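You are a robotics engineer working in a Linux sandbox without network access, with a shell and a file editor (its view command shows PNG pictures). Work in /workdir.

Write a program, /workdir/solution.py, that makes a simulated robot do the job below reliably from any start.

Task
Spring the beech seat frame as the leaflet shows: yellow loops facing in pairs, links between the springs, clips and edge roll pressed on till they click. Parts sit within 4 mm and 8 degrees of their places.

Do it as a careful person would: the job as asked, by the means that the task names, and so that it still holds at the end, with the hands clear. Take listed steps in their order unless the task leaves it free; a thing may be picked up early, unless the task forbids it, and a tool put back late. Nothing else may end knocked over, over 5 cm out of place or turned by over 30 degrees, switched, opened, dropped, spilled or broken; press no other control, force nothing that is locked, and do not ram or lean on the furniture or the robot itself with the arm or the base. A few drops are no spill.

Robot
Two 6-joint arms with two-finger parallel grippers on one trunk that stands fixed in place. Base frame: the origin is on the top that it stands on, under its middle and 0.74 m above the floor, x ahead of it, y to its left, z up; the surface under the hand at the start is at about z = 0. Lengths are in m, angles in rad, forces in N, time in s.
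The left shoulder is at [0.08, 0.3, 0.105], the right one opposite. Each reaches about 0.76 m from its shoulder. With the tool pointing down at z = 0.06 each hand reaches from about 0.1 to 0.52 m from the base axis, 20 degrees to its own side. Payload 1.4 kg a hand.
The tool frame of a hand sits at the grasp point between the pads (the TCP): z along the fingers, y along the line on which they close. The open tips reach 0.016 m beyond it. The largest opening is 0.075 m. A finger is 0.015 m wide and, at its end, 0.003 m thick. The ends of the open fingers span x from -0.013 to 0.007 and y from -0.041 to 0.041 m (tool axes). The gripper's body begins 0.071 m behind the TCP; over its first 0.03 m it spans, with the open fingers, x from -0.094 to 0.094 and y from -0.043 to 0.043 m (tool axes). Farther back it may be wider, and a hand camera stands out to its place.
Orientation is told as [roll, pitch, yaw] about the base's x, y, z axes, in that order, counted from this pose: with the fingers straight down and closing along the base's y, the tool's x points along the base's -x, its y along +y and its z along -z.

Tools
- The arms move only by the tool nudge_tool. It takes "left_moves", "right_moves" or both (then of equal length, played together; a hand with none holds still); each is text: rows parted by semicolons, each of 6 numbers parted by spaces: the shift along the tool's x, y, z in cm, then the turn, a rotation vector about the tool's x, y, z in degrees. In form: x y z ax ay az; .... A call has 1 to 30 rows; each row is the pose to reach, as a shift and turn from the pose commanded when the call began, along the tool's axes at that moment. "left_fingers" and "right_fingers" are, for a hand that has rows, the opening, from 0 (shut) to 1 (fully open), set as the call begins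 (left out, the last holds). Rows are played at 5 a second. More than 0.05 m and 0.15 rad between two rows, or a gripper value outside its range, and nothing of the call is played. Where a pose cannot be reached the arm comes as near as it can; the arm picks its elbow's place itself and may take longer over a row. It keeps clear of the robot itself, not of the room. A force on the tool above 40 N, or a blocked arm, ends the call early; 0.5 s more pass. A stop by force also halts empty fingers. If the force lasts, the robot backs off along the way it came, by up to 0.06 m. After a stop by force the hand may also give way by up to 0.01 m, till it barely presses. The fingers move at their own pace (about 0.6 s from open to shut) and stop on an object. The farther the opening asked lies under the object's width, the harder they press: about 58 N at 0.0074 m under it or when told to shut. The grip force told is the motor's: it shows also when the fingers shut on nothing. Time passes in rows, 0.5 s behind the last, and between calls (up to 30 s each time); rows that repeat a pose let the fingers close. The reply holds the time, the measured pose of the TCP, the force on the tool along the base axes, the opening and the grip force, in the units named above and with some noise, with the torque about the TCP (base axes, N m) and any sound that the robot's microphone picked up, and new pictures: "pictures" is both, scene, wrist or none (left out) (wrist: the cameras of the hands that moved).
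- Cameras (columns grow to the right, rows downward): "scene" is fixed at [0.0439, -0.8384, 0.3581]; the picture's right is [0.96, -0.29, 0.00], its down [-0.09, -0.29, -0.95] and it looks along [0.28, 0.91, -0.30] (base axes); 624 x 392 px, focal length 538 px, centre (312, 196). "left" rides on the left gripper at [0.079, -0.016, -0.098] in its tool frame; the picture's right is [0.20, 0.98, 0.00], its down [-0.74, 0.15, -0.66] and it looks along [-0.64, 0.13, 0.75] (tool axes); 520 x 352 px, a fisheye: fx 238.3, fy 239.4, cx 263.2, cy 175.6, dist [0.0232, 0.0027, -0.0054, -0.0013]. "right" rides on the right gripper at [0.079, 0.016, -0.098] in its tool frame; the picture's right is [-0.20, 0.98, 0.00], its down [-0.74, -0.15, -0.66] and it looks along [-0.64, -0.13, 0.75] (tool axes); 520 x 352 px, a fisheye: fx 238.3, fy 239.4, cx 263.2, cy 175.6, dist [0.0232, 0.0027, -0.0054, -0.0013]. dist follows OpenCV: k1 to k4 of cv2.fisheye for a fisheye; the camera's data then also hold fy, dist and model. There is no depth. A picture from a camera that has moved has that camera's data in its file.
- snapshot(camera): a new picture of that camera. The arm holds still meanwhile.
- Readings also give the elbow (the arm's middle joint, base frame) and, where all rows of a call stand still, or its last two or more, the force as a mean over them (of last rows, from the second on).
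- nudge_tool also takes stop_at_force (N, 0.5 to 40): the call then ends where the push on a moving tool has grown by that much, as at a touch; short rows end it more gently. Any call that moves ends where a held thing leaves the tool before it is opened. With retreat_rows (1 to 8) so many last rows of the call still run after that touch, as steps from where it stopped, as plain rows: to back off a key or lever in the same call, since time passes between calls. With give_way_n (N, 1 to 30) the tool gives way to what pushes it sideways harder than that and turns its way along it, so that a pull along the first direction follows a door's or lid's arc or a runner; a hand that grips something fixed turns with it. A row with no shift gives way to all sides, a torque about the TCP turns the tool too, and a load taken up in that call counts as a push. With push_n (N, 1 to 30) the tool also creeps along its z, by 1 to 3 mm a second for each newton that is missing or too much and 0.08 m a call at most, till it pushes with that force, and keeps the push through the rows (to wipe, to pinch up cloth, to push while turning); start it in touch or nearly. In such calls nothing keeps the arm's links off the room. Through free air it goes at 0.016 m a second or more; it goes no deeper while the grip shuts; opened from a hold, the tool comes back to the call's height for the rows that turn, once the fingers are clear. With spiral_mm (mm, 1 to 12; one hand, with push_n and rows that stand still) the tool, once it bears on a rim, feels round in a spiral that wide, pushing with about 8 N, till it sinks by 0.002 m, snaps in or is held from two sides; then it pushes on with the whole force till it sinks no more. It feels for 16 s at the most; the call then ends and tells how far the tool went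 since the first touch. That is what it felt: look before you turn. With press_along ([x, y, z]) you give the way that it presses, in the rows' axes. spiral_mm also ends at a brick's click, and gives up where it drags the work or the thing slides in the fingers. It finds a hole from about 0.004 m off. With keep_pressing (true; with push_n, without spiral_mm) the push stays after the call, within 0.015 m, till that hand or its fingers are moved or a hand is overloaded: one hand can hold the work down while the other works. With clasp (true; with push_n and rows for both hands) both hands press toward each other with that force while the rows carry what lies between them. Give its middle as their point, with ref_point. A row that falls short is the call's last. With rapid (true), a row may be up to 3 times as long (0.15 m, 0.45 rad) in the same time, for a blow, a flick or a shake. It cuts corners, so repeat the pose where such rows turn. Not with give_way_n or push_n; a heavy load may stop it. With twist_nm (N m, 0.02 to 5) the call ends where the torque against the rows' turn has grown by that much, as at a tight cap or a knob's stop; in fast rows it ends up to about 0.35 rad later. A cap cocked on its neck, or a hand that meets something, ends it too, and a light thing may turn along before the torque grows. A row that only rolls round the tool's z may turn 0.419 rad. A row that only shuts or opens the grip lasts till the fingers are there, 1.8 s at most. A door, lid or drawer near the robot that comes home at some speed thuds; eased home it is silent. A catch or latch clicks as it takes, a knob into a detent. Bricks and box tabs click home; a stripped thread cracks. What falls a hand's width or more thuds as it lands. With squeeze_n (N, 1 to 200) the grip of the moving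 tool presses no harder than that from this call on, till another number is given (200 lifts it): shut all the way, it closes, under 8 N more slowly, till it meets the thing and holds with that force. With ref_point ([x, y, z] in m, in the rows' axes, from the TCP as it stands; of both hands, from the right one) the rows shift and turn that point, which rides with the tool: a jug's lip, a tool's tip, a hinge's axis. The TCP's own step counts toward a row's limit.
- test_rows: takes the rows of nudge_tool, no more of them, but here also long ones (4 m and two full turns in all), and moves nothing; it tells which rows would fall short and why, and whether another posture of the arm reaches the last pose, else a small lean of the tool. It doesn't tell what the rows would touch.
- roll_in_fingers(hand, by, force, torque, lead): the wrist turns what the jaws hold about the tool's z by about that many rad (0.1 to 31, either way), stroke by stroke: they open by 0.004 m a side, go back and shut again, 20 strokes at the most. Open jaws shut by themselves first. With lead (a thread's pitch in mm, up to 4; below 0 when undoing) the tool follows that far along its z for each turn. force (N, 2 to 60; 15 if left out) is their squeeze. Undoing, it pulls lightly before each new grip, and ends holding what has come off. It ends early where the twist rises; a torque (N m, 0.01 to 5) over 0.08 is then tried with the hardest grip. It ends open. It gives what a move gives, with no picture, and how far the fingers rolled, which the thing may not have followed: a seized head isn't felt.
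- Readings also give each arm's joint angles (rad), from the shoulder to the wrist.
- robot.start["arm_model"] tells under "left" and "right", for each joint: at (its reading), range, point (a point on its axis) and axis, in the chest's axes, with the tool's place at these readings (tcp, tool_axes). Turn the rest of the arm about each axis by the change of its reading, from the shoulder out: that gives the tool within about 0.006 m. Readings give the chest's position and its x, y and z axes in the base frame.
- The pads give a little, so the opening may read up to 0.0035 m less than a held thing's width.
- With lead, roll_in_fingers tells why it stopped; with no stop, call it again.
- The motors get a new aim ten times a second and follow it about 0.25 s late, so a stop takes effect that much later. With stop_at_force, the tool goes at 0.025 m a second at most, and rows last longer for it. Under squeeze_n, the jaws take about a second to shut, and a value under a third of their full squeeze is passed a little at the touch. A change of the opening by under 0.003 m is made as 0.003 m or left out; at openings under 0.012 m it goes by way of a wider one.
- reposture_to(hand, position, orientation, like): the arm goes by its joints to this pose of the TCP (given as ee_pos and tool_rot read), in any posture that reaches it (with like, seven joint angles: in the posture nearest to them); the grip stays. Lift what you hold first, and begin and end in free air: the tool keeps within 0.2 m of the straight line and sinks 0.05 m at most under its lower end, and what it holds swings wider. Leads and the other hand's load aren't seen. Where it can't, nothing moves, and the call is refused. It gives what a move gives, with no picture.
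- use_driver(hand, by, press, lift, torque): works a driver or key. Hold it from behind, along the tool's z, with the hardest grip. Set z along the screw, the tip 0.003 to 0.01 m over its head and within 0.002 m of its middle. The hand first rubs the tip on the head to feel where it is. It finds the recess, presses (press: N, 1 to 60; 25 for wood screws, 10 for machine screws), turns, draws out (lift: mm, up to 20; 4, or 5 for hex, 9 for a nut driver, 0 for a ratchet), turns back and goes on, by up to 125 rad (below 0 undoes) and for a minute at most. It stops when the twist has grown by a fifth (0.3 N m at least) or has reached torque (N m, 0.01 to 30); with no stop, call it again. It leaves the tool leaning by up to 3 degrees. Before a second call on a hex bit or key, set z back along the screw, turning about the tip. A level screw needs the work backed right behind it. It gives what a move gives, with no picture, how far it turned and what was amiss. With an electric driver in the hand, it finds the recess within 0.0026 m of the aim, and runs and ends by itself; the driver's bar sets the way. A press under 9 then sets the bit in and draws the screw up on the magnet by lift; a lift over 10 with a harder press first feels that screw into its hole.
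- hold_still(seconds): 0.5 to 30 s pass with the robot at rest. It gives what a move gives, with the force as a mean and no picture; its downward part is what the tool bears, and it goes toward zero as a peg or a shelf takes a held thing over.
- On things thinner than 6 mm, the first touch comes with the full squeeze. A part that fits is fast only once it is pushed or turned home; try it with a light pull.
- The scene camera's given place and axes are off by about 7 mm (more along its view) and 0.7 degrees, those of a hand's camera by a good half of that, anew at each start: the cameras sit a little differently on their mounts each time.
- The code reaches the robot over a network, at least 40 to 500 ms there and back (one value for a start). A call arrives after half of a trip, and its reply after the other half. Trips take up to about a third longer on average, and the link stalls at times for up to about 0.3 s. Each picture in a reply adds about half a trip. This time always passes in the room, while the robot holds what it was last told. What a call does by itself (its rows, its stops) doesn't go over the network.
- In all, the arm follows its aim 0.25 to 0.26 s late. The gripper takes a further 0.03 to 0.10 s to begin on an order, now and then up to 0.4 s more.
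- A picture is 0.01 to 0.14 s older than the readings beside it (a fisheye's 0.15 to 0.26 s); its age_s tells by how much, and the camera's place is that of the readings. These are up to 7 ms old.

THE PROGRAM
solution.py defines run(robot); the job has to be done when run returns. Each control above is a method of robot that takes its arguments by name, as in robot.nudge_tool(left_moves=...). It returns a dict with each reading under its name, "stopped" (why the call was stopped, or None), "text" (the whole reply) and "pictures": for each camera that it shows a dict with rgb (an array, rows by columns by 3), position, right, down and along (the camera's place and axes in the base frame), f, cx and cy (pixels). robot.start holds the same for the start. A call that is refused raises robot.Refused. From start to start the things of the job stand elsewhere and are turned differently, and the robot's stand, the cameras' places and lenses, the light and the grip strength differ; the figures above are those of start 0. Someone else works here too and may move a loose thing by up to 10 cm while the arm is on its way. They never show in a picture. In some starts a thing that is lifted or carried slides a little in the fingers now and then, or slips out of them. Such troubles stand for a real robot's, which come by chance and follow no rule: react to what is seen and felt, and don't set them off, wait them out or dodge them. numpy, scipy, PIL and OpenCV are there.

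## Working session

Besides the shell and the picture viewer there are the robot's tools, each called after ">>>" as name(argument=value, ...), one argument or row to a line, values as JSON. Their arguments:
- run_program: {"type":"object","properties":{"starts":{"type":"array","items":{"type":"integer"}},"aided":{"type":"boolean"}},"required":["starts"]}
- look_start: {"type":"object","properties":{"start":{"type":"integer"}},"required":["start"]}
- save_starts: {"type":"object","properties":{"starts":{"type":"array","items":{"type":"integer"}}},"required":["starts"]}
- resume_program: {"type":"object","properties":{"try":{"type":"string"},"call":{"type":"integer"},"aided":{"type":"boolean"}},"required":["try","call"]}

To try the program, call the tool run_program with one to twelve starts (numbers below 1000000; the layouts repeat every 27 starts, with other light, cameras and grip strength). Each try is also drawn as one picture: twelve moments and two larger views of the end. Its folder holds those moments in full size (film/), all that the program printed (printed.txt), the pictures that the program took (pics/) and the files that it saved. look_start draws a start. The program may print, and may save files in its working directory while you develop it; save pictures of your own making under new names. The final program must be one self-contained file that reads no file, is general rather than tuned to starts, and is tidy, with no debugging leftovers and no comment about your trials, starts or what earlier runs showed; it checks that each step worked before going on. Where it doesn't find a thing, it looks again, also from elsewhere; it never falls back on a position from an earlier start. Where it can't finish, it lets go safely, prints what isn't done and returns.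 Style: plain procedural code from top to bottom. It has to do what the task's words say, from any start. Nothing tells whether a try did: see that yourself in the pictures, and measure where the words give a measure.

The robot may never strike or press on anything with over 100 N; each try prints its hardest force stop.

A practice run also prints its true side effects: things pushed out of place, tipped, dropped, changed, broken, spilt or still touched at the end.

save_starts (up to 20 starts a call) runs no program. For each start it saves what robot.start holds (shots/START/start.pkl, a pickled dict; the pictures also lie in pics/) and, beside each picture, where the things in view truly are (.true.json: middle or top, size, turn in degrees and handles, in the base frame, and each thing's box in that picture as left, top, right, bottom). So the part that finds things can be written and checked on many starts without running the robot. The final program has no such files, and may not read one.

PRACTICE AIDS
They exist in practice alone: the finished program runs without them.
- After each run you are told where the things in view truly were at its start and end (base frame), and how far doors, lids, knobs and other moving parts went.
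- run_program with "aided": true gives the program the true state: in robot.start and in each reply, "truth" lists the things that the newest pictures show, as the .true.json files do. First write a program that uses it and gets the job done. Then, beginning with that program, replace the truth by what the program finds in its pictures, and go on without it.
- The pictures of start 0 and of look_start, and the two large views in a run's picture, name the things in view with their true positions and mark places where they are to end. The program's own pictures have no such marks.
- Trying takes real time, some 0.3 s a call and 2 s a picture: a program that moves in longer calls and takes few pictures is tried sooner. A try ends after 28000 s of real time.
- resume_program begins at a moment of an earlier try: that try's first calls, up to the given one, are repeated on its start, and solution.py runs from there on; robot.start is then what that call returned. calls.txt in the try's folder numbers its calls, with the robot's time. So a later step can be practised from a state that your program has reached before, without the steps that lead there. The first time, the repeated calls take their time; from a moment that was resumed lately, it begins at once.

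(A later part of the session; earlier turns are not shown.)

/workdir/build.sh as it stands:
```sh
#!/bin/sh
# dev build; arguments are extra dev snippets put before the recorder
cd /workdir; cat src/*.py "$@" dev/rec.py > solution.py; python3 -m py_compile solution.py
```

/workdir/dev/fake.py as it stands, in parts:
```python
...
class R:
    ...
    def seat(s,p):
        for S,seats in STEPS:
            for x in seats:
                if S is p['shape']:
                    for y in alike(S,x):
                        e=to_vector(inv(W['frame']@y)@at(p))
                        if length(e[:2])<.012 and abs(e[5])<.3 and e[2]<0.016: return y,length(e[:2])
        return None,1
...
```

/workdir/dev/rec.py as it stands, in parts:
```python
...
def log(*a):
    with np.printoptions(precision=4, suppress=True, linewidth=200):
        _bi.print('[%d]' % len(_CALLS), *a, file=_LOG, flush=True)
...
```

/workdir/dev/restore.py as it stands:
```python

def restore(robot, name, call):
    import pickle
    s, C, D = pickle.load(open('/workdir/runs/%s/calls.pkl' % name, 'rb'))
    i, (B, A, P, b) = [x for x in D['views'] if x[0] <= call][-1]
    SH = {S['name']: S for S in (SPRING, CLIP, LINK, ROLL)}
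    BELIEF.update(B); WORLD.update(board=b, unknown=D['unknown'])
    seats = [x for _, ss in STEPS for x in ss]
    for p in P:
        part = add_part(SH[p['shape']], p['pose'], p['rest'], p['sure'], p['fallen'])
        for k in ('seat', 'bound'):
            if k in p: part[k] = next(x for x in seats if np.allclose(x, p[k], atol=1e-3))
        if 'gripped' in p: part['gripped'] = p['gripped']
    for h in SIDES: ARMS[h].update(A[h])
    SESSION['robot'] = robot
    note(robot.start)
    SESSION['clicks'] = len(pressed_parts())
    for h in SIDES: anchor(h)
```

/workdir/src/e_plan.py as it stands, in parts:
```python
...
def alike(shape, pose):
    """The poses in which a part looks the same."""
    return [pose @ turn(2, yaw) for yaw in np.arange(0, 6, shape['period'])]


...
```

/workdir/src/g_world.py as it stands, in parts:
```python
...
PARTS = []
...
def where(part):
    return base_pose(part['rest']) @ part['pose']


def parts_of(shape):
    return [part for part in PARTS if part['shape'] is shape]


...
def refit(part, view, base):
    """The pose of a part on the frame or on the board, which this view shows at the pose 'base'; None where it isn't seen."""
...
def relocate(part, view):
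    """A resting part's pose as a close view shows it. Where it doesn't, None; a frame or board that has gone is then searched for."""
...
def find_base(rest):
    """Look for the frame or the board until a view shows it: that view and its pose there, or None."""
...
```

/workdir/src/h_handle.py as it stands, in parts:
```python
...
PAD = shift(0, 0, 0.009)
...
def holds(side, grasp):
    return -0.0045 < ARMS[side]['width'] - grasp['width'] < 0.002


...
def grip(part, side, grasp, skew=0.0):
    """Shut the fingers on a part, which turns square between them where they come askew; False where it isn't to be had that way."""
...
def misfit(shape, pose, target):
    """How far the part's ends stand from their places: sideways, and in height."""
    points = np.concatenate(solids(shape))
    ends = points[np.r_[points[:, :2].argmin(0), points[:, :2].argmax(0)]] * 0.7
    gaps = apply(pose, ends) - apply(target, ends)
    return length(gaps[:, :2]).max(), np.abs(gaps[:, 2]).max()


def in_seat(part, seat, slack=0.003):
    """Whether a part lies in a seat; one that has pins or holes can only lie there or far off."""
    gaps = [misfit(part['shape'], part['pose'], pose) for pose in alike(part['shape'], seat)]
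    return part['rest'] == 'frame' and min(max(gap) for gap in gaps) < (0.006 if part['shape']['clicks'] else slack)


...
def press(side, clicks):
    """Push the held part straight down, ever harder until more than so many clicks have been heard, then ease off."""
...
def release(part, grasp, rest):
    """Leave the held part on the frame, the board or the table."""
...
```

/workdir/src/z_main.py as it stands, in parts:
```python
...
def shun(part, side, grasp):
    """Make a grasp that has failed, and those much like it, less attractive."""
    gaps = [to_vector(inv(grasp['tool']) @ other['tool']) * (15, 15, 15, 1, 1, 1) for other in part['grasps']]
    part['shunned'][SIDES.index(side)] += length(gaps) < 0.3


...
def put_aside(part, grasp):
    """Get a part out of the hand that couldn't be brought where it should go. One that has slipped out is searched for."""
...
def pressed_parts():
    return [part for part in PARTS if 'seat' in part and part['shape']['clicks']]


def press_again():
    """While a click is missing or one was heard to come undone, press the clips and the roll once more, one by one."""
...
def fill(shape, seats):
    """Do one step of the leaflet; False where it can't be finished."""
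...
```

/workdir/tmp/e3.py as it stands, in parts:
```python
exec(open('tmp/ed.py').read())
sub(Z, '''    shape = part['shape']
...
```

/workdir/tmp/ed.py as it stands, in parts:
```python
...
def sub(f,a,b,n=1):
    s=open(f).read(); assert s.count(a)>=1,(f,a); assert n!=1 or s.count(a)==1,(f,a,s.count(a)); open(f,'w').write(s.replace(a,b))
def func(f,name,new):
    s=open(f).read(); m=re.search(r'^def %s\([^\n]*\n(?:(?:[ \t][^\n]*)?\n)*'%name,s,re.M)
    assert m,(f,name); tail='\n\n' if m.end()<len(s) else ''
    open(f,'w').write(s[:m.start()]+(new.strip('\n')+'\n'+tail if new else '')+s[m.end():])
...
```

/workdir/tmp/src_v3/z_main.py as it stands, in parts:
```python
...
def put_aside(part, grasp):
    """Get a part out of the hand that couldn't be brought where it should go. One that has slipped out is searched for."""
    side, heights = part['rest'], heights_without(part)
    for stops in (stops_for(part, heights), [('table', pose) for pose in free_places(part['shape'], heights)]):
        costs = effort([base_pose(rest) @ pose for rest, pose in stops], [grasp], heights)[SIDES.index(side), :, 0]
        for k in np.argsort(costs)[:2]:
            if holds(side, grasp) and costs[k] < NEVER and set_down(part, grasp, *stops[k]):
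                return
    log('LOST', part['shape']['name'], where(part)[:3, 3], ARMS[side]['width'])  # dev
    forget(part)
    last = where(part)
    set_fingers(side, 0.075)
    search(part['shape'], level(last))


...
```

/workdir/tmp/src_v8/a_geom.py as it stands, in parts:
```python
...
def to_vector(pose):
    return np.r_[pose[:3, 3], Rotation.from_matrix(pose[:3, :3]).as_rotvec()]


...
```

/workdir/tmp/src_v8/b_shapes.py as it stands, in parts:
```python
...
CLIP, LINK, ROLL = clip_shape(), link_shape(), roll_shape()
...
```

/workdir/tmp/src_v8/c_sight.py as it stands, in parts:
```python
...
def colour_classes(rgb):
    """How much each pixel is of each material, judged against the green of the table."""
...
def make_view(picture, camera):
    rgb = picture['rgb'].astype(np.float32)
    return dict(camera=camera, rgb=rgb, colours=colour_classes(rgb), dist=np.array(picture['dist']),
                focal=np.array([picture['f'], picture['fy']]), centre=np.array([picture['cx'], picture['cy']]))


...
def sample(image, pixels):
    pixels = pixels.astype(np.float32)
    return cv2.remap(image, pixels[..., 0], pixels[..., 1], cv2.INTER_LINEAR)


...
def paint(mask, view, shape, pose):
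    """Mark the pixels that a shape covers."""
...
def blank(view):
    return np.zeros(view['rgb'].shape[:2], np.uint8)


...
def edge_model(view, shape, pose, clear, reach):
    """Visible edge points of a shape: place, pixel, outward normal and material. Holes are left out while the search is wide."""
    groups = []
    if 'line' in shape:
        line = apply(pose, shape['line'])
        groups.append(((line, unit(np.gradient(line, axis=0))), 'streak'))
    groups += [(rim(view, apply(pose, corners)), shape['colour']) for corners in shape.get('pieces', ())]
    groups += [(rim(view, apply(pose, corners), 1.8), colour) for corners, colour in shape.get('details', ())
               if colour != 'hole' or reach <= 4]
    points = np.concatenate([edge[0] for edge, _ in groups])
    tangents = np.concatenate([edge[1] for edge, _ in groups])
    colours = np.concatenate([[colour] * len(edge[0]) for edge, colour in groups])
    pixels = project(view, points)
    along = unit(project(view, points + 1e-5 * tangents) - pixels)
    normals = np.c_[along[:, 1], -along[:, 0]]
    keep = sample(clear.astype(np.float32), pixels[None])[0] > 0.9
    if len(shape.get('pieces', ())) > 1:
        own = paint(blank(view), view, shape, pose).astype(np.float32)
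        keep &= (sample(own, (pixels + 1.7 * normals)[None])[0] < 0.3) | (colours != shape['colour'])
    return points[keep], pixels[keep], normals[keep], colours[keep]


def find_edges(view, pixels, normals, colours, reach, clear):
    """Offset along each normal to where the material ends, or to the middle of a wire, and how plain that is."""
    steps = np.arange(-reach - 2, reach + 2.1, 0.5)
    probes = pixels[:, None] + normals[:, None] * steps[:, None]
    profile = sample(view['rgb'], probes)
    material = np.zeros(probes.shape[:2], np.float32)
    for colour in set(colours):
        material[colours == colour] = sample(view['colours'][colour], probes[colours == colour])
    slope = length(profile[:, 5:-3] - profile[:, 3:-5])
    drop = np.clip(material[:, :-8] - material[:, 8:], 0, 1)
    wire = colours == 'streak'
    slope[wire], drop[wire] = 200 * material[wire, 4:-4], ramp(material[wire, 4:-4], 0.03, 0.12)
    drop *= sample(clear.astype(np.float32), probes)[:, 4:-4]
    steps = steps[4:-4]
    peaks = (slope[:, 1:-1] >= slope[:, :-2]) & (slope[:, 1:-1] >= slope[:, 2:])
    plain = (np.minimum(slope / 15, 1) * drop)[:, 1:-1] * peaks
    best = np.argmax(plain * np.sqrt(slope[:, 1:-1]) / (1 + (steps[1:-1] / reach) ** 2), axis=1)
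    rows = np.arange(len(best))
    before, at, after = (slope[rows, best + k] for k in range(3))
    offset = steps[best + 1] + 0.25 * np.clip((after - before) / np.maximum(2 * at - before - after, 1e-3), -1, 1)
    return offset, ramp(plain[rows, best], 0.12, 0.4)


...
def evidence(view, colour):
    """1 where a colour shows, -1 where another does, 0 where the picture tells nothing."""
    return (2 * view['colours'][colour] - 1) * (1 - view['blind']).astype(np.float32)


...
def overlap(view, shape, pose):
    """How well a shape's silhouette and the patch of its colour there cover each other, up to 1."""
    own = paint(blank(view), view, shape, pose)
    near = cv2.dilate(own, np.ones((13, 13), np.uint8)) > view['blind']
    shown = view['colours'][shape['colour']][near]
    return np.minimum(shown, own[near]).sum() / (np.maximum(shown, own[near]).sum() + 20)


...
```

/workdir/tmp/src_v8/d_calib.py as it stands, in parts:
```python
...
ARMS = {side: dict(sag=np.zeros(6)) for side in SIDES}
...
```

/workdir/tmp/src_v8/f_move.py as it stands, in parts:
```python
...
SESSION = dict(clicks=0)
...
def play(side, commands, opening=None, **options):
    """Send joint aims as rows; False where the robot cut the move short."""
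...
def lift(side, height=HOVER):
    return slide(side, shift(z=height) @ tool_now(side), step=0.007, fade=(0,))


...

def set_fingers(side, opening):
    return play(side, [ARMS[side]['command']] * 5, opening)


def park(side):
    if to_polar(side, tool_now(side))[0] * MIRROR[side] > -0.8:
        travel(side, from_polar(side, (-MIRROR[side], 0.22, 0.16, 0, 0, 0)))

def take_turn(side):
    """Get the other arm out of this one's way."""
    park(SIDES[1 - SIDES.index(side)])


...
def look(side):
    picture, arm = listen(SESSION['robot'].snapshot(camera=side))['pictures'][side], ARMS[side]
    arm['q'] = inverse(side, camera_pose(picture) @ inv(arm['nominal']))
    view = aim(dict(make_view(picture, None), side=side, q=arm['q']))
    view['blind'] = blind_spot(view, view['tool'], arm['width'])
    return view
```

```bash
cd /workdir; cat > tmp/e1.py <<'E'
exec(open('tmp/ed.py').read())
# memory
sub(C,'''    rgb = picture['rgb'].astype(np.float32)
    return dict(camera=camera, rgb=rgb, colours=colour_classes(rgb), dist=np.array(picture['dist']),''','''    colours = {name: share.astype(np.float16) for name, share in colour_classes(picture['rgb'].astype(np.float32)).items()}
    return dict(camera=camera, rgb=picture['rgb'], colours=colours, dist=np.array(picture['dist']),''')
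sub(C,'return cv2.remap(image, pixels','return cv2.remap(image.astype(np.float32), pixels')
sub(C,'sample(clear.astype(np.float32), pixels[None])','sample(clear, pixels[None])')
sub(C,'sample(clear.astype(np.float32), probes)','sample(clear, probes)')
sub(C,'own = paint(blank(view), view, shape, pose).astype(np.float32)','own = paint(blank(view), view, shape, pose)')
sub(C,'''(2 * view['colours'][colour] - 1) * (1 - view['blind']).astype(np.float32)''','''(2 * view['colours'][colour].astype(np.float32) - 1) * (1 - view['blind'])''')
sub(C,'''shown = view['colours'][shape['colour']][near]''','''shown = view['colours'][shape['colour']][near].astype(float)''')
# fingers: a row that stands still leaves the aim as it is
func(F,'set_fingers','''
def set_fingers(side, opening):
    """Move the fingers while the arm's aim stays as it is."""
    command = ARMS[side]['command']
    if not play(side, [command] * 5, opening) and not SESSION['reply']['stopped']:
        ARMS[side]['command'] = command
''')
func(Z,'advance','''
def is_home(part, side, seat, clicks):
    """Whether a part that has just been let go lies in its seat. A clip or the roll must have added a click to the count."""
    if part['shape']['clicks']:
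        return SESSION['clicks'] > clicks
    return relocate(part, look(side)) is not None and in_seat(part, seat)


def advance(part, seat, way):
    """Bring a part into a seat, or a stage nearer to it."""
    shape, side, grasp, (rest, pose) = part['shape'], way['side'], way['grasp'], way['place']
    log('=====', shape['name'], side, 'cost %.1f' % way['cost'], way['direct'], 'width', grasp['width'], 'lean %.0f' % np.degrees(np.arcsin(-grasp['tool'][2, 0])), 'at', (grasp['tool'] @ PAD)[:2, 3].round(2), to_vector(where(part))[[0, 1, 5]].round(3), seat[:2, 3], 'SKEW' * bool(way['skew']))  # dev
    take_turn(side)
    if not grip(part, side, grasp, way['skew']):
        log('GRIP FAILED')  # dev
        return shun(part, side, grasp)
    part['bound'] = seat
    lift(side)
    if not (holds(side, grasp) and (insert if way['direct'] else set_down)(part, grasp, rest, pose, *[] )):
        log('PLACING FAILED')  # dev
        shun(part, side, grasp)
        return put_aside(part, grasp)
'''.replace(', *[] ','')+'''    if not way['direct']:
        return
    if shape['clicks']:
        press(side, clicks)
    release(part, grasp, 'frame')
''')
E
sed -n '/^def advance/,/^def open_seats/p' src/z_main.py | tail -22; grep -n "pop" runs/036_start76/log.txt; W=150 sh tmp/lg.sh 036_start76 18 26
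```

```text
    part['bound'] = seat
    if not seated:
        lift(side)
    clicks = SESSION['clicks']
    if not (seated or holds(side, grasp) and (insert if way['direct'] else set_down)(part, grasp, rest, pose)):
        log('PLACING FAILED')  # dev
        shun(part, side, grasp)
        return put_aside(part, grasp)
    if way['direct']:
        if shape['clicks']:
            press(side, clicks)
        release(part, grasp, 'frame')
        if shape['clicks'] and SESSION['clicks'] > clicks:
            part.update(seat=seat, pose=pose)
        elif relocate(part, look(side)) is not None and in_seat(part, seat) and (seated or not shape['clicks']):
            part.update(seat=seat)
        else:
            log('NOT HOME')  # dev
            shun(part, side, grasp)


def open_seats(seats):
41:[27] TEXT ['heard: pop', 'stops so far: 1, the hardest at 40 N'] None
[18] TEXT ['stops so far: 1, the hardest at 40 N'] None
[19] TEXT ['stops so far: 1, the hardest at 40 N'] None
[20] relocate 0.91 49 [0.5 -0.6 -0.6 -4.9 0. 0.8]
[21] TEXT ['stops so far: 1, the hardest at 40 N'] None
[22] TEXT ['stops so far: 1, the hardest at 40 N'] None
[23] TEXT ['stops so far: 1, the hardest at 40 N'] None
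[24] relocate 0.83 45 [-0. -0.1 -0.2 0.7 -1.8 -0.9]
[25] TEXT ['stops so far: 1, the hardest at 40 N'] None
[26] TEXT ['stops so far: 1, the hardest at 40 N'] None
[26] GRIP clip left off [0.9 0.1 0.6 -0.5 3. 0.5] width 0.015
```

```bash
cd /workdir && python3 - <<'E'
s=open('tmp/e1.py').read(); s=s[:s.index("func(Z,'advance'")]
s+='''
sub(Z,"""    seated = way['direct'] and in_seat(part, seat)
""","")
sub(Z,"""    if not seated:
        lift(side)
""","""    lift(side)
""")
sub(Z,"if not (seated or holds(side, grasp) and","if not (holds(side, grasp) and")
sub(Z,"in_seat(part, seat) and (seated or not shape['clicks']):","in_seat(part, seat) and not shape['clicks']:")
sub(Z,'"""Bring a part into a seat, or a stage nearer to it."""','"""Bring a part into a seat, or a stage nearer to it. A clip or the roll is home only with a click that no pop has undone."""')
func(H,'in_seat','')
func(Z,'review',\'\'\'
def review(shape, rest):
    """Look over the parts of a shape on the board or on the frame; one that has been knocked out of its seat is to be done again."""
    parts = [part for part in parts_of(shape) if part['rest'] == rest]
    sight = find_base(rest) if parts else None
    for part in parts if sight else ():
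        if refit(part, *sight) is not None and 'seat' in part and not in_seat(part, part['seat'], 0.004):
            log('REOPENED', shape['name'], part['seat'][:2, 3])  # dev
            del part['seat']
\'\'\')
sub(H,'def centre(',\'\'\'def in_seat(part, seat, slack=0.003):
    return min(max(misfit(part['shape'], part['pose'], pose)) for pose in alike(part['shape'], seat)) < slack


def centre(\'\'\')
func(Z,'pressed_parts',\'\'\'
def click_missing():
    return SESSION['clicks'] < sum('seat' in part and part['shape']['clicks'] for part in PARTS)
\'\'\')
func(Z,'press_again','')
sub(Z,'def follow_leaflet(',\'\'\'def renew_clips():
    """While a pop has been heard that no click has made up for, pull the clips out and press them in again, one by one."""
    for clip in parts_of(CLIP):
        if click_missing() and 'seat' in clip:
            log('AGAIN', clip['seat'][:2, 3])  # dev
            fill(CLIP, [clip.pop('seat')])


def follow_leaflet(\'\'\')
sub(Z,"""        if shape['clicks']:
            press_again()
""","""        renew_clips()
""")
sub(Z,"if SESSION['clicks'] < len(pressed_parts()):","if click_missing():")
sub(Z,"'Not done: a clip or the edge roll is in its place but has not been heard to click.'","'Not done: a clip or the edge roll was heard to come loose and has not clicked in again.'")
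'''
open('tmp/e1.py','w').write(s)
E
python3 tmp/e1.py && sed -i "s/SESSION\['clicks'\] = len(pressed_parts())/SESSION['clicks'] = sum('seat' in p and p['shape']['clicks'] for p in PARTS)/" dev/restore.py && ./build.sh && grep -n "pop" dev/fake.py; grep -n "in_seat" src/*.py | cut -c1-160
```

```text
98:                        else: held['pin']=None; heard='pop' if held.get('home') else heard; held['home']=False
113:                if e[0]=='pop' and int(e[1])<=s.picks and not held:
114:                    EV.remove(e); p=[p for p in P if p.get('home')][int(e[2])]; p.update(home=False,pose=shift(z=.002)@p['pose']); heard='pop'; print('event',e)
src/h_handle.py:71:def in_seat(part, seat, slack=0.003):
src/z_main.py:134:        elif relocate(part, look(side)) is not None and in_seat(part, seat) and not shape['clicks']:
src/z_main.py:150:        if refit(part, *sight) is not None and 'seat' in part and not in_seat(part, part['seat'], 0.004):
```

```bash
cd /workdir && wc -l src/*.py && ls tmp | head -100
```

```text
78: OOM kill in the sandbox (12 procs x ~330 MB) while dumping calls.pkl -> keep memory low
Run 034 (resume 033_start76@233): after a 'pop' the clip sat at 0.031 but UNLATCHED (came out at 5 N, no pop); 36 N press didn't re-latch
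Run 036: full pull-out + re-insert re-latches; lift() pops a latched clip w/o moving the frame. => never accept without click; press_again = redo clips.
  124 src/a_geom.py
  149 src/b_shapes.py
  242 src/c_sight.py
   78 src/d_calib.py
   95 src/e_plan.py
  197 src/f_move.py
  363 src/g_world.py
  165 src/h_handle.py
  223 src/z_main.py
 1636 total
012_start0.cal
012_start11.cal
012_start2.cal
012_start4.cal
S.pkl
__pycache__
a.py
a.txt
acc.py
b1.py
ba.py
ba2.py
col.py
collect.py
dl.sh
dry.py
e1.py
e2.py
e3.py
e4.py
e5.py
e7.py
e7b.py
e7c.py
ed.py
exp_dither.py
f1.py
f2.py
f3.py
f4.py
f5.py
f6.py
f7.py
f8.py
fakeA.txt
fakeB.txt
fakeall.sh
final.py
framefits.pkl
frameviews.pkl
g0.py
g1.py
gridv.py
hd.py
hues.pkl
j1.py
j2.py
j3.py
k1.py
k1a.pkl
k1b.pkl
k2.py
k3.py
lay.py
lay2.py
lg.sh
m.png
m1.py
m2.py
m3.py
mc.py
mont.py
mot0.py
o.txt
o1.txt
o2.txt
p1.py
p2.py
p3.py
p4.py
p5.py
pp.py
q1.py
q2.py
q3.py
q4.py
q5.npy
q5.py
q6.py
r028.pkl
r029.pkl
r1.py
r2.py
r2b.py
r3.py
r4.py
s1.py
s2.py
s3.py
sc.py
sh.py
sp.py
src_v1
src_v2
src_v3
src_v4
src_v5
src_v6
src_v7
src_v8
```

```bash
cd /workdir && cat src/z_main.py src/h_handle.py
```

```text
# ---------------------------------------------------------------- the job

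SKEWS = (0, -0.2, 0.2, -0.4, 0.4)


def stops_for(part, heights):
    """Where a part can wait for another grasp: a clip in a free seat or slot, anything else on the table."""
    if part['shape'] is not CLIP:
        return [('table', pose) for pose in free_places(part['shape'], heights)]
    places = [('frame', seat) for shape, seats in STEPS if shape is CLIP for seat in seats] + [('board', slot) for slot in SLOTS]
    taken = [where(clip) for clip in parts_of(CLIP) if clip is not part or part['rest'] != 'table']
    return [(rest, pose) for rest, place in places for pose in alike(CLIP, place)
            if all(apart(other, base_pose(rest) @ place) > 0.035 for other in taken)]


def route(part, heights, seat, stops=()):
    """The best way to bring a part to a seat: directly, or else the first leg by way of one of the stops."""
    ends, grasps = [('frame', pose) for pose in alike(part['shape'], seat)], part['grasps']
    places = ends + list(stops)
    skews = np.array(SKEWS if part['shape'] is LINK and part['rest'] == 'table' else SKEWS[:1])
    poses = [where(part) @ turn(2, skew) for skew in skews] + [base_pose(rest) @ pose for rest, pose in places]
    costs = effort(poses, grasps, heights)
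    picks, costs = costs[:, :len(skews)], costs[:, len(skews):]
    picks += np.abs(skews)[:, None] * [8 if grasp['width'] < 0.03 else 8 * NEVER for grasp in grasps]
    total = costs + (picks.min(1) + part['shunned'])[:, None]
    onward = (costs[:, len(ends):] + costs[:, :len(ends)].min(1, keepdims=True)).min((0, 2))
    total[:, len(ends):] += 2.5 + onward[:, None]
    arm, place, grasp = np.unravel_index(np.argmin(total), total.shape)
    return dict(cost=total.min(), side=SIDES[arm], grasp=grasps[grasp], skew=skews[picks[arm, :, grasp].argmin()],
                place=places[place], direct=place < len(ends))


def next_move(shape, seats):
    """Which part goes to which of these seats next, and how, or None. One that is on its way comes first, then the most awkward."""
    parts = unseated(shape)
    maps = [heights_without(part) for part in parts]
    ways = [[route(part, heights, seat) for seat in seats] for part, heights in zip(parts, maps)]
    costs = np.reshape([min(way['cost'], 6) - 20 * (seat is part.get('bound')) for part, row in zip(parts, ways)
                        for way, seat in zip(row, seats)], (len(parts), len(seats)))
    for k, n in sorted(zip(*linear_sum_assignment(costs)), key=lambda pair: (costs[pair] > -10, -costs[pair])):
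        way = ways[k][n]
        if way['cost'] > (NEVER if 'bound' in parts[k] else 3):
            way = route(parts[k], maps[k], seats[n], stops_for(parts[k], maps[k]))
        if way['cost'] < NEVER:
            return parts[k], seats[n], way
    return None


def shun(part, side, grasp):
    """Make a grasp that has failed, and those much like it, less attractive."""
    gaps = [to_vector(inv(grasp['tool']) @ other['tool']) * (15, 15, 15, 1, 1, 1) for other in part['grasps']]
    part['shunned'][SIDES.index(side)] += length(gaps) < 0.3


def set_down(part, grasp, rest, pose):
    if rest == 'table':
        return lay_down(part, grasp, pose)
    if insert(part, grasp, rest, pose):
        release(part, grasp, rest)
    return part['rest'] == rest


def put_aside(part, grasp):
    """Get a part out of the hand that couldn't be brought where it should go. One that has slipped out is searched for."""
    side, heights = part['rest'], heights_without(part)
    stops = stops_for(part, heights)
    costs = effort([base_pose(rest) @ pose for rest, pose in stops], [grasp], heights)[SIDES.index(side), :, 0] if stops else []
    for k in np.argsort(costs)[:4]:
        if holds(side, grasp) and costs[k] < NEVER and set_down(part, grasp, *stops[k]):
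            return
    log('LOST', part['shape']['name'], where(part)[:3, 3], ARMS[side]['width'])  # dev
    last = where(part)
    if holds(side, grasp):
        slide(side, shift(z=-clearance(heights, last, footprint(part['shape'], 0))) @ tool_now(side), step=0.005)
    forget(part)
    let_go(side, grasp)
    search(part['shape'], last, True)


def hardship(shape, seats, frames, heights):
    """For each pose of the frame, how awkward the worst of these seats is to get at."""
    costs = effort([frame @ pose for frame in frames for seat in seats for pose in alike(shape, seat)], grasps_of(shape), heights)
    return costs.min((0, 2)).reshape(len(frames), len(seats), -1).min(2).max(1)


def draw_frame(shape, seats):
    """Where the hands can hardly get at these seats, draw the frame a little way over the table by a side rail."""
    now, grasps = frame_pose(), grasps_of(FRAME)
    others = relief([(BOARD, WORLD['board'])] + [(part['shape'], where(part)) for part in PARTS if part['rest'] != 'frame'])
    worst = hardship(shape, seats, [now], heights_without(*unseated(shape)))[0]
    if worst < 5:
        return
    steps = np.r_[ring(0, 0, 0, 0.04), ring(0, 0, 0, 0.075)]
    places = np.array([shift(*step) @ now for step in steps])
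    costs = effort(places, grasps, others) + effort([now], grasps, heights_without())
    costs += (3 * hardship(shape, seats, places, others) + 100 * (length(steps) - 0.04)
              + NEVER * (clearance(np.maximum(others, WORLD['unknown']), places, footprint(FRAME, 0)) < 0))[:, None]
    arm, place, grasp = np.unravel_index(np.argmin(costs), costs.shape)
    side, frame = SIDES[arm], dict(shape=FRAME, pose=np.eye(4), rest='frame')
    log('DRAW FRAME', worst, side, costs.min(), (places[place] - now)[:2, 3])  # dev
    if costs.min() < min(3 * worst, NEVER):
        take_turn(side)
        if grip(frame, side, grasps[grasp]):
            slide(side, places[place] @ inv(frame['pose']))
            BELIEF['mean'][-3:-1] = where(frame)[:2, 3]
            doubt_frame(0.01, 0.1)
            let_go(side, grasps[grasp])
            find_base('frame')


def advance(part, seat, way):
    """Bring a part into a seat, or a stage nearer to it. A clip or the roll is home only with a click that no pop has undone."""
    shape, side, grasp, (rest, pose) = part['shape'], way['side'], way['grasp'], way['place']
    log('=====', shape['name'], side, 'cost %.1f' % way['cost'], way['direct'], 'width', grasp['width'], 'lean %.0f' % np.degrees(np.arcsin(-grasp['tool'][2, 0])), 'at', (grasp['tool'] @ PAD)[:2, 3].round(2), to_vector(where(part))[[0, 1, 5]].round(3), seat[:2, 3], 'SKEW' * bool(way['skew']))  # dev
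    take_turn(side)
    if not grip(part, side, grasp, way['skew']):
        log('GRIP FAILED')  # dev
        return shun(part, side, grasp)
    part['bound'] = seat
    lift(side)
    clicks = SESSION['clicks']
    if not (holds(side, grasp) and (insert if way['direct'] else set_down)(part, grasp, rest, pose)):
        log('PLACING FAILED')  # dev
        shun(part, side, grasp)
        return put_aside(part, grasp)
    if way['direct']:
        if shape['clicks']:
            press(side, clicks)
        release(part, grasp, 'frame')
        if shape['clicks'] and SESSION['clicks'] > clicks:
            part.update(seat=seat, pose=pose)
        elif relocate(part, look(side)) is not None and in_seat(part, seat) and not shape['clicks']:
            part.update(seat=seat)
        else:
            log('NOT HOME')  # dev
            shun(part, side, grasp)


def open_seats(seats):
    return [seat for seat in seats if not any(part.get('seat') is seat for part in PARTS)]


def review(shape, rest):
    """Look over the parts of a shape on the board or on the frame; one that has been knocked out of its seat is to be done again."""
    parts = [part for part in parts_of(shape) if part['rest'] == rest]
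    sight = find_base(rest) if parts else None
    for part in parts if sight else ():
        if refit(part, *sight) is not None and 'seat' in part and not in_seat(part, part['seat'], 0.004):
            log('REOPENED', shape['name'], part['seat'][:2, 3])  # dev
            del part['seat']


def click_missing():
    return SESSION['clicks'] < sum('seat' in part and part['shape']['clicks'] for part in PARTS)


def fill(shape, seats):
    """Do one step of the leaflet; False where it can't be finished."""
    if not open_seats(seats):
        return True
    if shape is CLIP:
        review(CLIP, 'board')
    stuck = 0
    for attempt in range(2 * len(seats) + 8):
        if not open_seats(seats) or stuck == 3:
            break
        if attempt == 0 or stuck:
            if len(parts_of(shape)) < shape['count']:
                search(shape, where(unseated(shape)[0]) if unseated(shape) else frame_pose(), stuck == 2)
            draw_frame(shape, open_seats(seats))
        for part in loose(shape):
            part['sure'] &= shape is not ROLL and not stuck
        make_sure(shape)
        move = next_move(shape, open_seats(seats))
        stuck = 0 if move else stuck + 1
        if move:
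            advance(*move)
        else:  # dev
            log('STUCK')  # dev
    return not open_seats(seats)


def renew_clips():
    """While a pop has been heard that no click has made up for, pull the clips out and press them in again, one by one."""
    for clip in parts_of(CLIP):
        if click_missing() and 'seat' in clip:
            log('AGAIN', clip['seat'][:2, 3])  # dev
            fill(CLIP, [clip.pop('seat')])


def follow_leaflet():
    """Do the steps in turn. After each, look its parts over and mend what has come undone before going on."""
    for count, (shape, seats) in enumerate(STEPS, 1):
        if not fill(shape, seats):
            return
        if shape is not CLIP:
            review(SPRING if shape is SPRING else LINK, 'frame')
        renew_clips()
        if not all(fill(*step) for step in STEPS[:count]):
            return


def report():
    for shape, seats in STEPS:
        for seat in open_seats(seats):
            print(f"Not done: the {shape['name']} at x = {seat[0, 3]:.3f}, y = {seat[1, 3]:.3f} on the frame.")
    if click_missing():
        print('Not done: a clip or the edge roll was heard to come loose and has not clicked in again.')


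def run(robot):
    SESSION['robot'] = robot
    note(robot.start)
    for side in SIDES:
        find_mount(side, robot.start['pictures'][side])
        anchor(side)
    if get_bearings():
        follow_leaflet()
    for side in SIDES:
        park(side)
    report()


# ---------------------------------------------------------------- handling one part

PAD = shift(0, 0, 0.009)
OVER_ALL = 0.064
FEELERS = (0, 0, 0, 0, 0.002, -0.002, 0.0045, -0.0045, 0.007, -0.007)
PRESSES = (22, 29, 35, 41)


def holds(side, grasp):
    return -0.0045 < ARMS[side]['width'] - grasp['width'] < 0.002


def check_hold(part, view, sunk=False):
    """Bring the held part's pose in the hand up to date, also where it has slid. A clip's pins don't show once they have sunk."""
    shape, tool = bulk(part['shape']) if sunk else part['shape'], view['tool']
    tilt, guess = 0.05 if shape is SPRING else 0.008, tool @ part['gripped']
    firm = fit([view], shape, guess, (0.0015, 0.0005, 0.0007, tilt, 0.02, 0.008), reaches=NARROW, about=tool @ PAD)
    slid = fit([view], shape, guess, (0.004, 0.0007, 0.004, 2 * tilt, 0.1, 0.015), reaches=(16, *WIDE), about=tool @ PAD)
    log('held', *[(round(float(f['share']), 2), int(f['seen']), (to_vector(inv(tool @ PAD) @ f['pose'] @ inv(part['gripped']) @ PAD) * 1e3).round(1).tolist()) for f in (firm, slid)][:1 + (slid['share'] > firm['share'] + 0.1)])  # dev
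    if slid['share'] > max(firm['share'] + 0.2, 0.55) and slid['seen'] > firm['seen'] + 14:
        log('SLID')  # dev
        part['pose'] = part['gripped'] = inv(tool) @ slid['pose']
    elif firm['share'] > 0.4:
        part['pose'] = inv(tool) @ firm['pose']


def let_go(side, grasp):
    set_fingers(side, opening_for(grasp['width'], 0.009))
    lift(side)
    ARMS[side]['adrift'] = True


def grip(part, side, grasp, skew=0.0):
    """Shut the fingers on a part, which turns square between them where they come askew; False where it isn't to be had that way."""
    planned, approach, width = where(part), turn(2, skew) @ grasp['tool'], grasp['width'] + 0.025 * abs(skew)
    roomy = clearance(heights_without(part), planned @ approach, finger_points(opening_for(width))) > 0.001
    hover, opening = shift(z=HOVER) @ planned @ approach, opening_for(width) if roomy else opening_for(width, TIGHT)
    if not travel(side, hover, True, opening=opening):
        return False
    learn_sag(side, hover)
    pose = relocate(part, look(side))
    if pose is None or apart(pose, planned) > 0.012 or abs(wrap(yaw_of(pose) - yaw_of(planned))) > 0.2:
        return False
    arrived = slide(side, shift(z=0.02) @ pose @ approach, pose @ approach, step=0.005)
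    off = to_vector(inv(PAD) @ inv(tool_now(side)) @ pose @ approach @ PAD)
    if not arrived or length(off[:3]) > 0.006:
        log('BLOCKED', (off * 1e3).round(1))  # dev
        lift(side)
        return False
    set_fingers(side, 0)
    log('GRIP', part['shape']['name'], side, 'off', (off * 1e3).round(1), 'width', ARMS[side]['width'])  # dev
    if not holds(side, grasp):
        set_fingers(side, opening)
        lift(side)
        return False
    gripped = PAD @ from_vector(off * (1, 0, 1, 0, 1, 0)) @ inv(PAD) @ inv(grasp['tool'])
    part.update(rest=side, pose=gripped, gripped=gripped)
    return True


def misfit(shape, pose, target):
    """How far the part's ends stand from their places: sideways, and in height."""
    points = np.concatenate(solids(shape))
    ends = points[np.r_[points[:, :2].argmin(0), points[:, :2].argmax(0)]] * 0.7
    gaps = apply(pose, ends) - apply(target, ends)
    return length(gaps[:, :2]).max(), np.abs(gaps[:, 2]).max()


def in_seat(part, seat, slack=0.003):
    return min(max(misfit(part['shape'], part['pose'], pose)) for pose in alike(part['shape'], seat)) < slack


def centre(part, goal, lead):
    """Bring a held part, which has some play in its seat, to the middle of it by aiming off by the miss."""
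    side = part['rest']
    for _ in range(4):
        miss = (goal - where(part))[:3, 3]
        log('CENTRE', (miss * 1e3).round(1))  # dev
        if length(miss[:2]) < 0.0011 and miss[2] > -0.0012:
            break
        lead = np.clip(lead + 0.7 * miss[:2], -0.005, 0.005)
        if not slide(side, shift(*lead, -0.0005) @ goal @ inv(part['pose']), step=0.003):
            return False
    return True


def insert(part, grasp, rest, seat):
    """Lower the held part into a seat on the frame or the board. Where it catches on the rim, aim off by the miss and feel for it."""
    shape, side = part['shape'], part['rest']
    entry, lowest = shape['entry'], np.concatenate(solids(shape))[:, 2].min()
    feelers, hovering = list(FEELERS if shape is ROLL else FEELERS[:6]), None
    for _ in range(len(feelers) + 4):
        target = base_pose(rest) @ seat
        if hovering is None or apart(target, hovering) > 0.015:
            hovering, aimed, lead = target, None, np.zeros(2)
            hover = shift(z=OVER_ALL - target[2, 3] - lowest) @ target @ inv(part['pose'])
            if effort([target], [grasp], heights_without(part))[SIDES.index(side)].min() > NEVER or not travel(side, hover, True):
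                return False
            learn_sag(side, hover)
        if not holds(side, grasp):
            return False
        view = look(side)
        base = sight_base(rest, view)
        if base is None:
            hovering = None
            if not find_base(rest):
                return False
            take_turn(side)
            continue
        target = base @ seat
        check_hold(part, view, where(part)[2, 3] < target[2, 3] + entry - 0.002)
        depth = target[2, 3] + entry - where(part)[2, 3]
        log('ALIGN depth %.1f' % (depth * 1e3), (to_vector(inv(target) @ where(part)) * 1e3).round(1), (lead * 1e3).round(1))  # dev
        if aimed is not None:
            goal = min((target, aimed @ target), key=lambda pose: misfit(shape, where(part), pose)[0])
            if depth > min(0.004, 0.62 * entry) and misfit(shape, where(part), goal)[0] < 0.0035:
                return slide(side, goal @ inv(part['pose']), step=0.003) if shape['clicks'] else centre(part, target, lead)
            lead = np.clip(lead + 0.6 * (aimed @ target - where(part))[:2, 3], -0.004, 0.004)
        if not feelers:
            break
        if apart(target, hovering) <= 0.015:
            aimed = shift(*feelers.pop(0) * unit(view['tool'][:3, 0] * (1, 1, 0)))
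            goal = shift(*lead) @ aimed @ target @ inv(part['pose'])
            rise = [shift(z=depth + 0.004) @ tool_now(side)] * int(depth > -0.003)
            slide(side, *rise, shift(z=entry + 0.004) @ goal, shift(z=max(entry - 0.008, -0.001)) @ goal, step=0.003)
    lift(side)
    return False


def press(side, clicks):
    """Push the held part straight down, ever harder until more than so many clicks have been heard, then ease off."""
    arm, force = ARMS[side], 0
    start, lead = arm['command'], pushing(side, arm['q'], (tool_now(side) @ PAD)[:3, 3])
    for harder in PRESSES:
        if SESSION['clicks'] > clicks:
            break
        if not play(side, start + np.outer([*np.arange(harder, force, -4)[::-1], harder, harder], lead)):
            return anchor(side)
        log('PRESS', harder, SESSION['reply'].get(side + '_mean force'), 'z', round(tool_now(side)[2, 3] * 1e3, 1))  # dev
        force = harder
    play(side, np.linspace(arm['command'], arm['q'] - arm['sag'] + 2.5 * lead, 4)[1:])
    log('EASED', SESSION['reply'].get(side + '_force'), 'z', round(tool_now(side)[2, 3] * 1e3, 1))  # dev


def release(part, grasp, rest):
    """Leave the held part on the frame, the board or the table."""
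    side = part['rest']
    part.update(rest=rest, pose=inv(base_pose(rest)) @ where(part))
    let_go(side, grasp)
    if rest == 'frame':
        doubt_frame(0.0007, 0.004)


def lay_down(part, grasp, place):
    side = part['rest']
    if not travel(side, shift(z=0.04) @ place @ inv(part['pose'])) or not holds(side, grasp):
        return False
    check_hold(part, look(side))
    slide(side, shift(z=-0.002) @ place @ inv(part['pose']), step=0.005)
    if holds(side, grasp):
        release(part, grasp, 'table')
        part.update(pose=level(part['pose']), sure=True)
    return part['rest'] == 'table'
```

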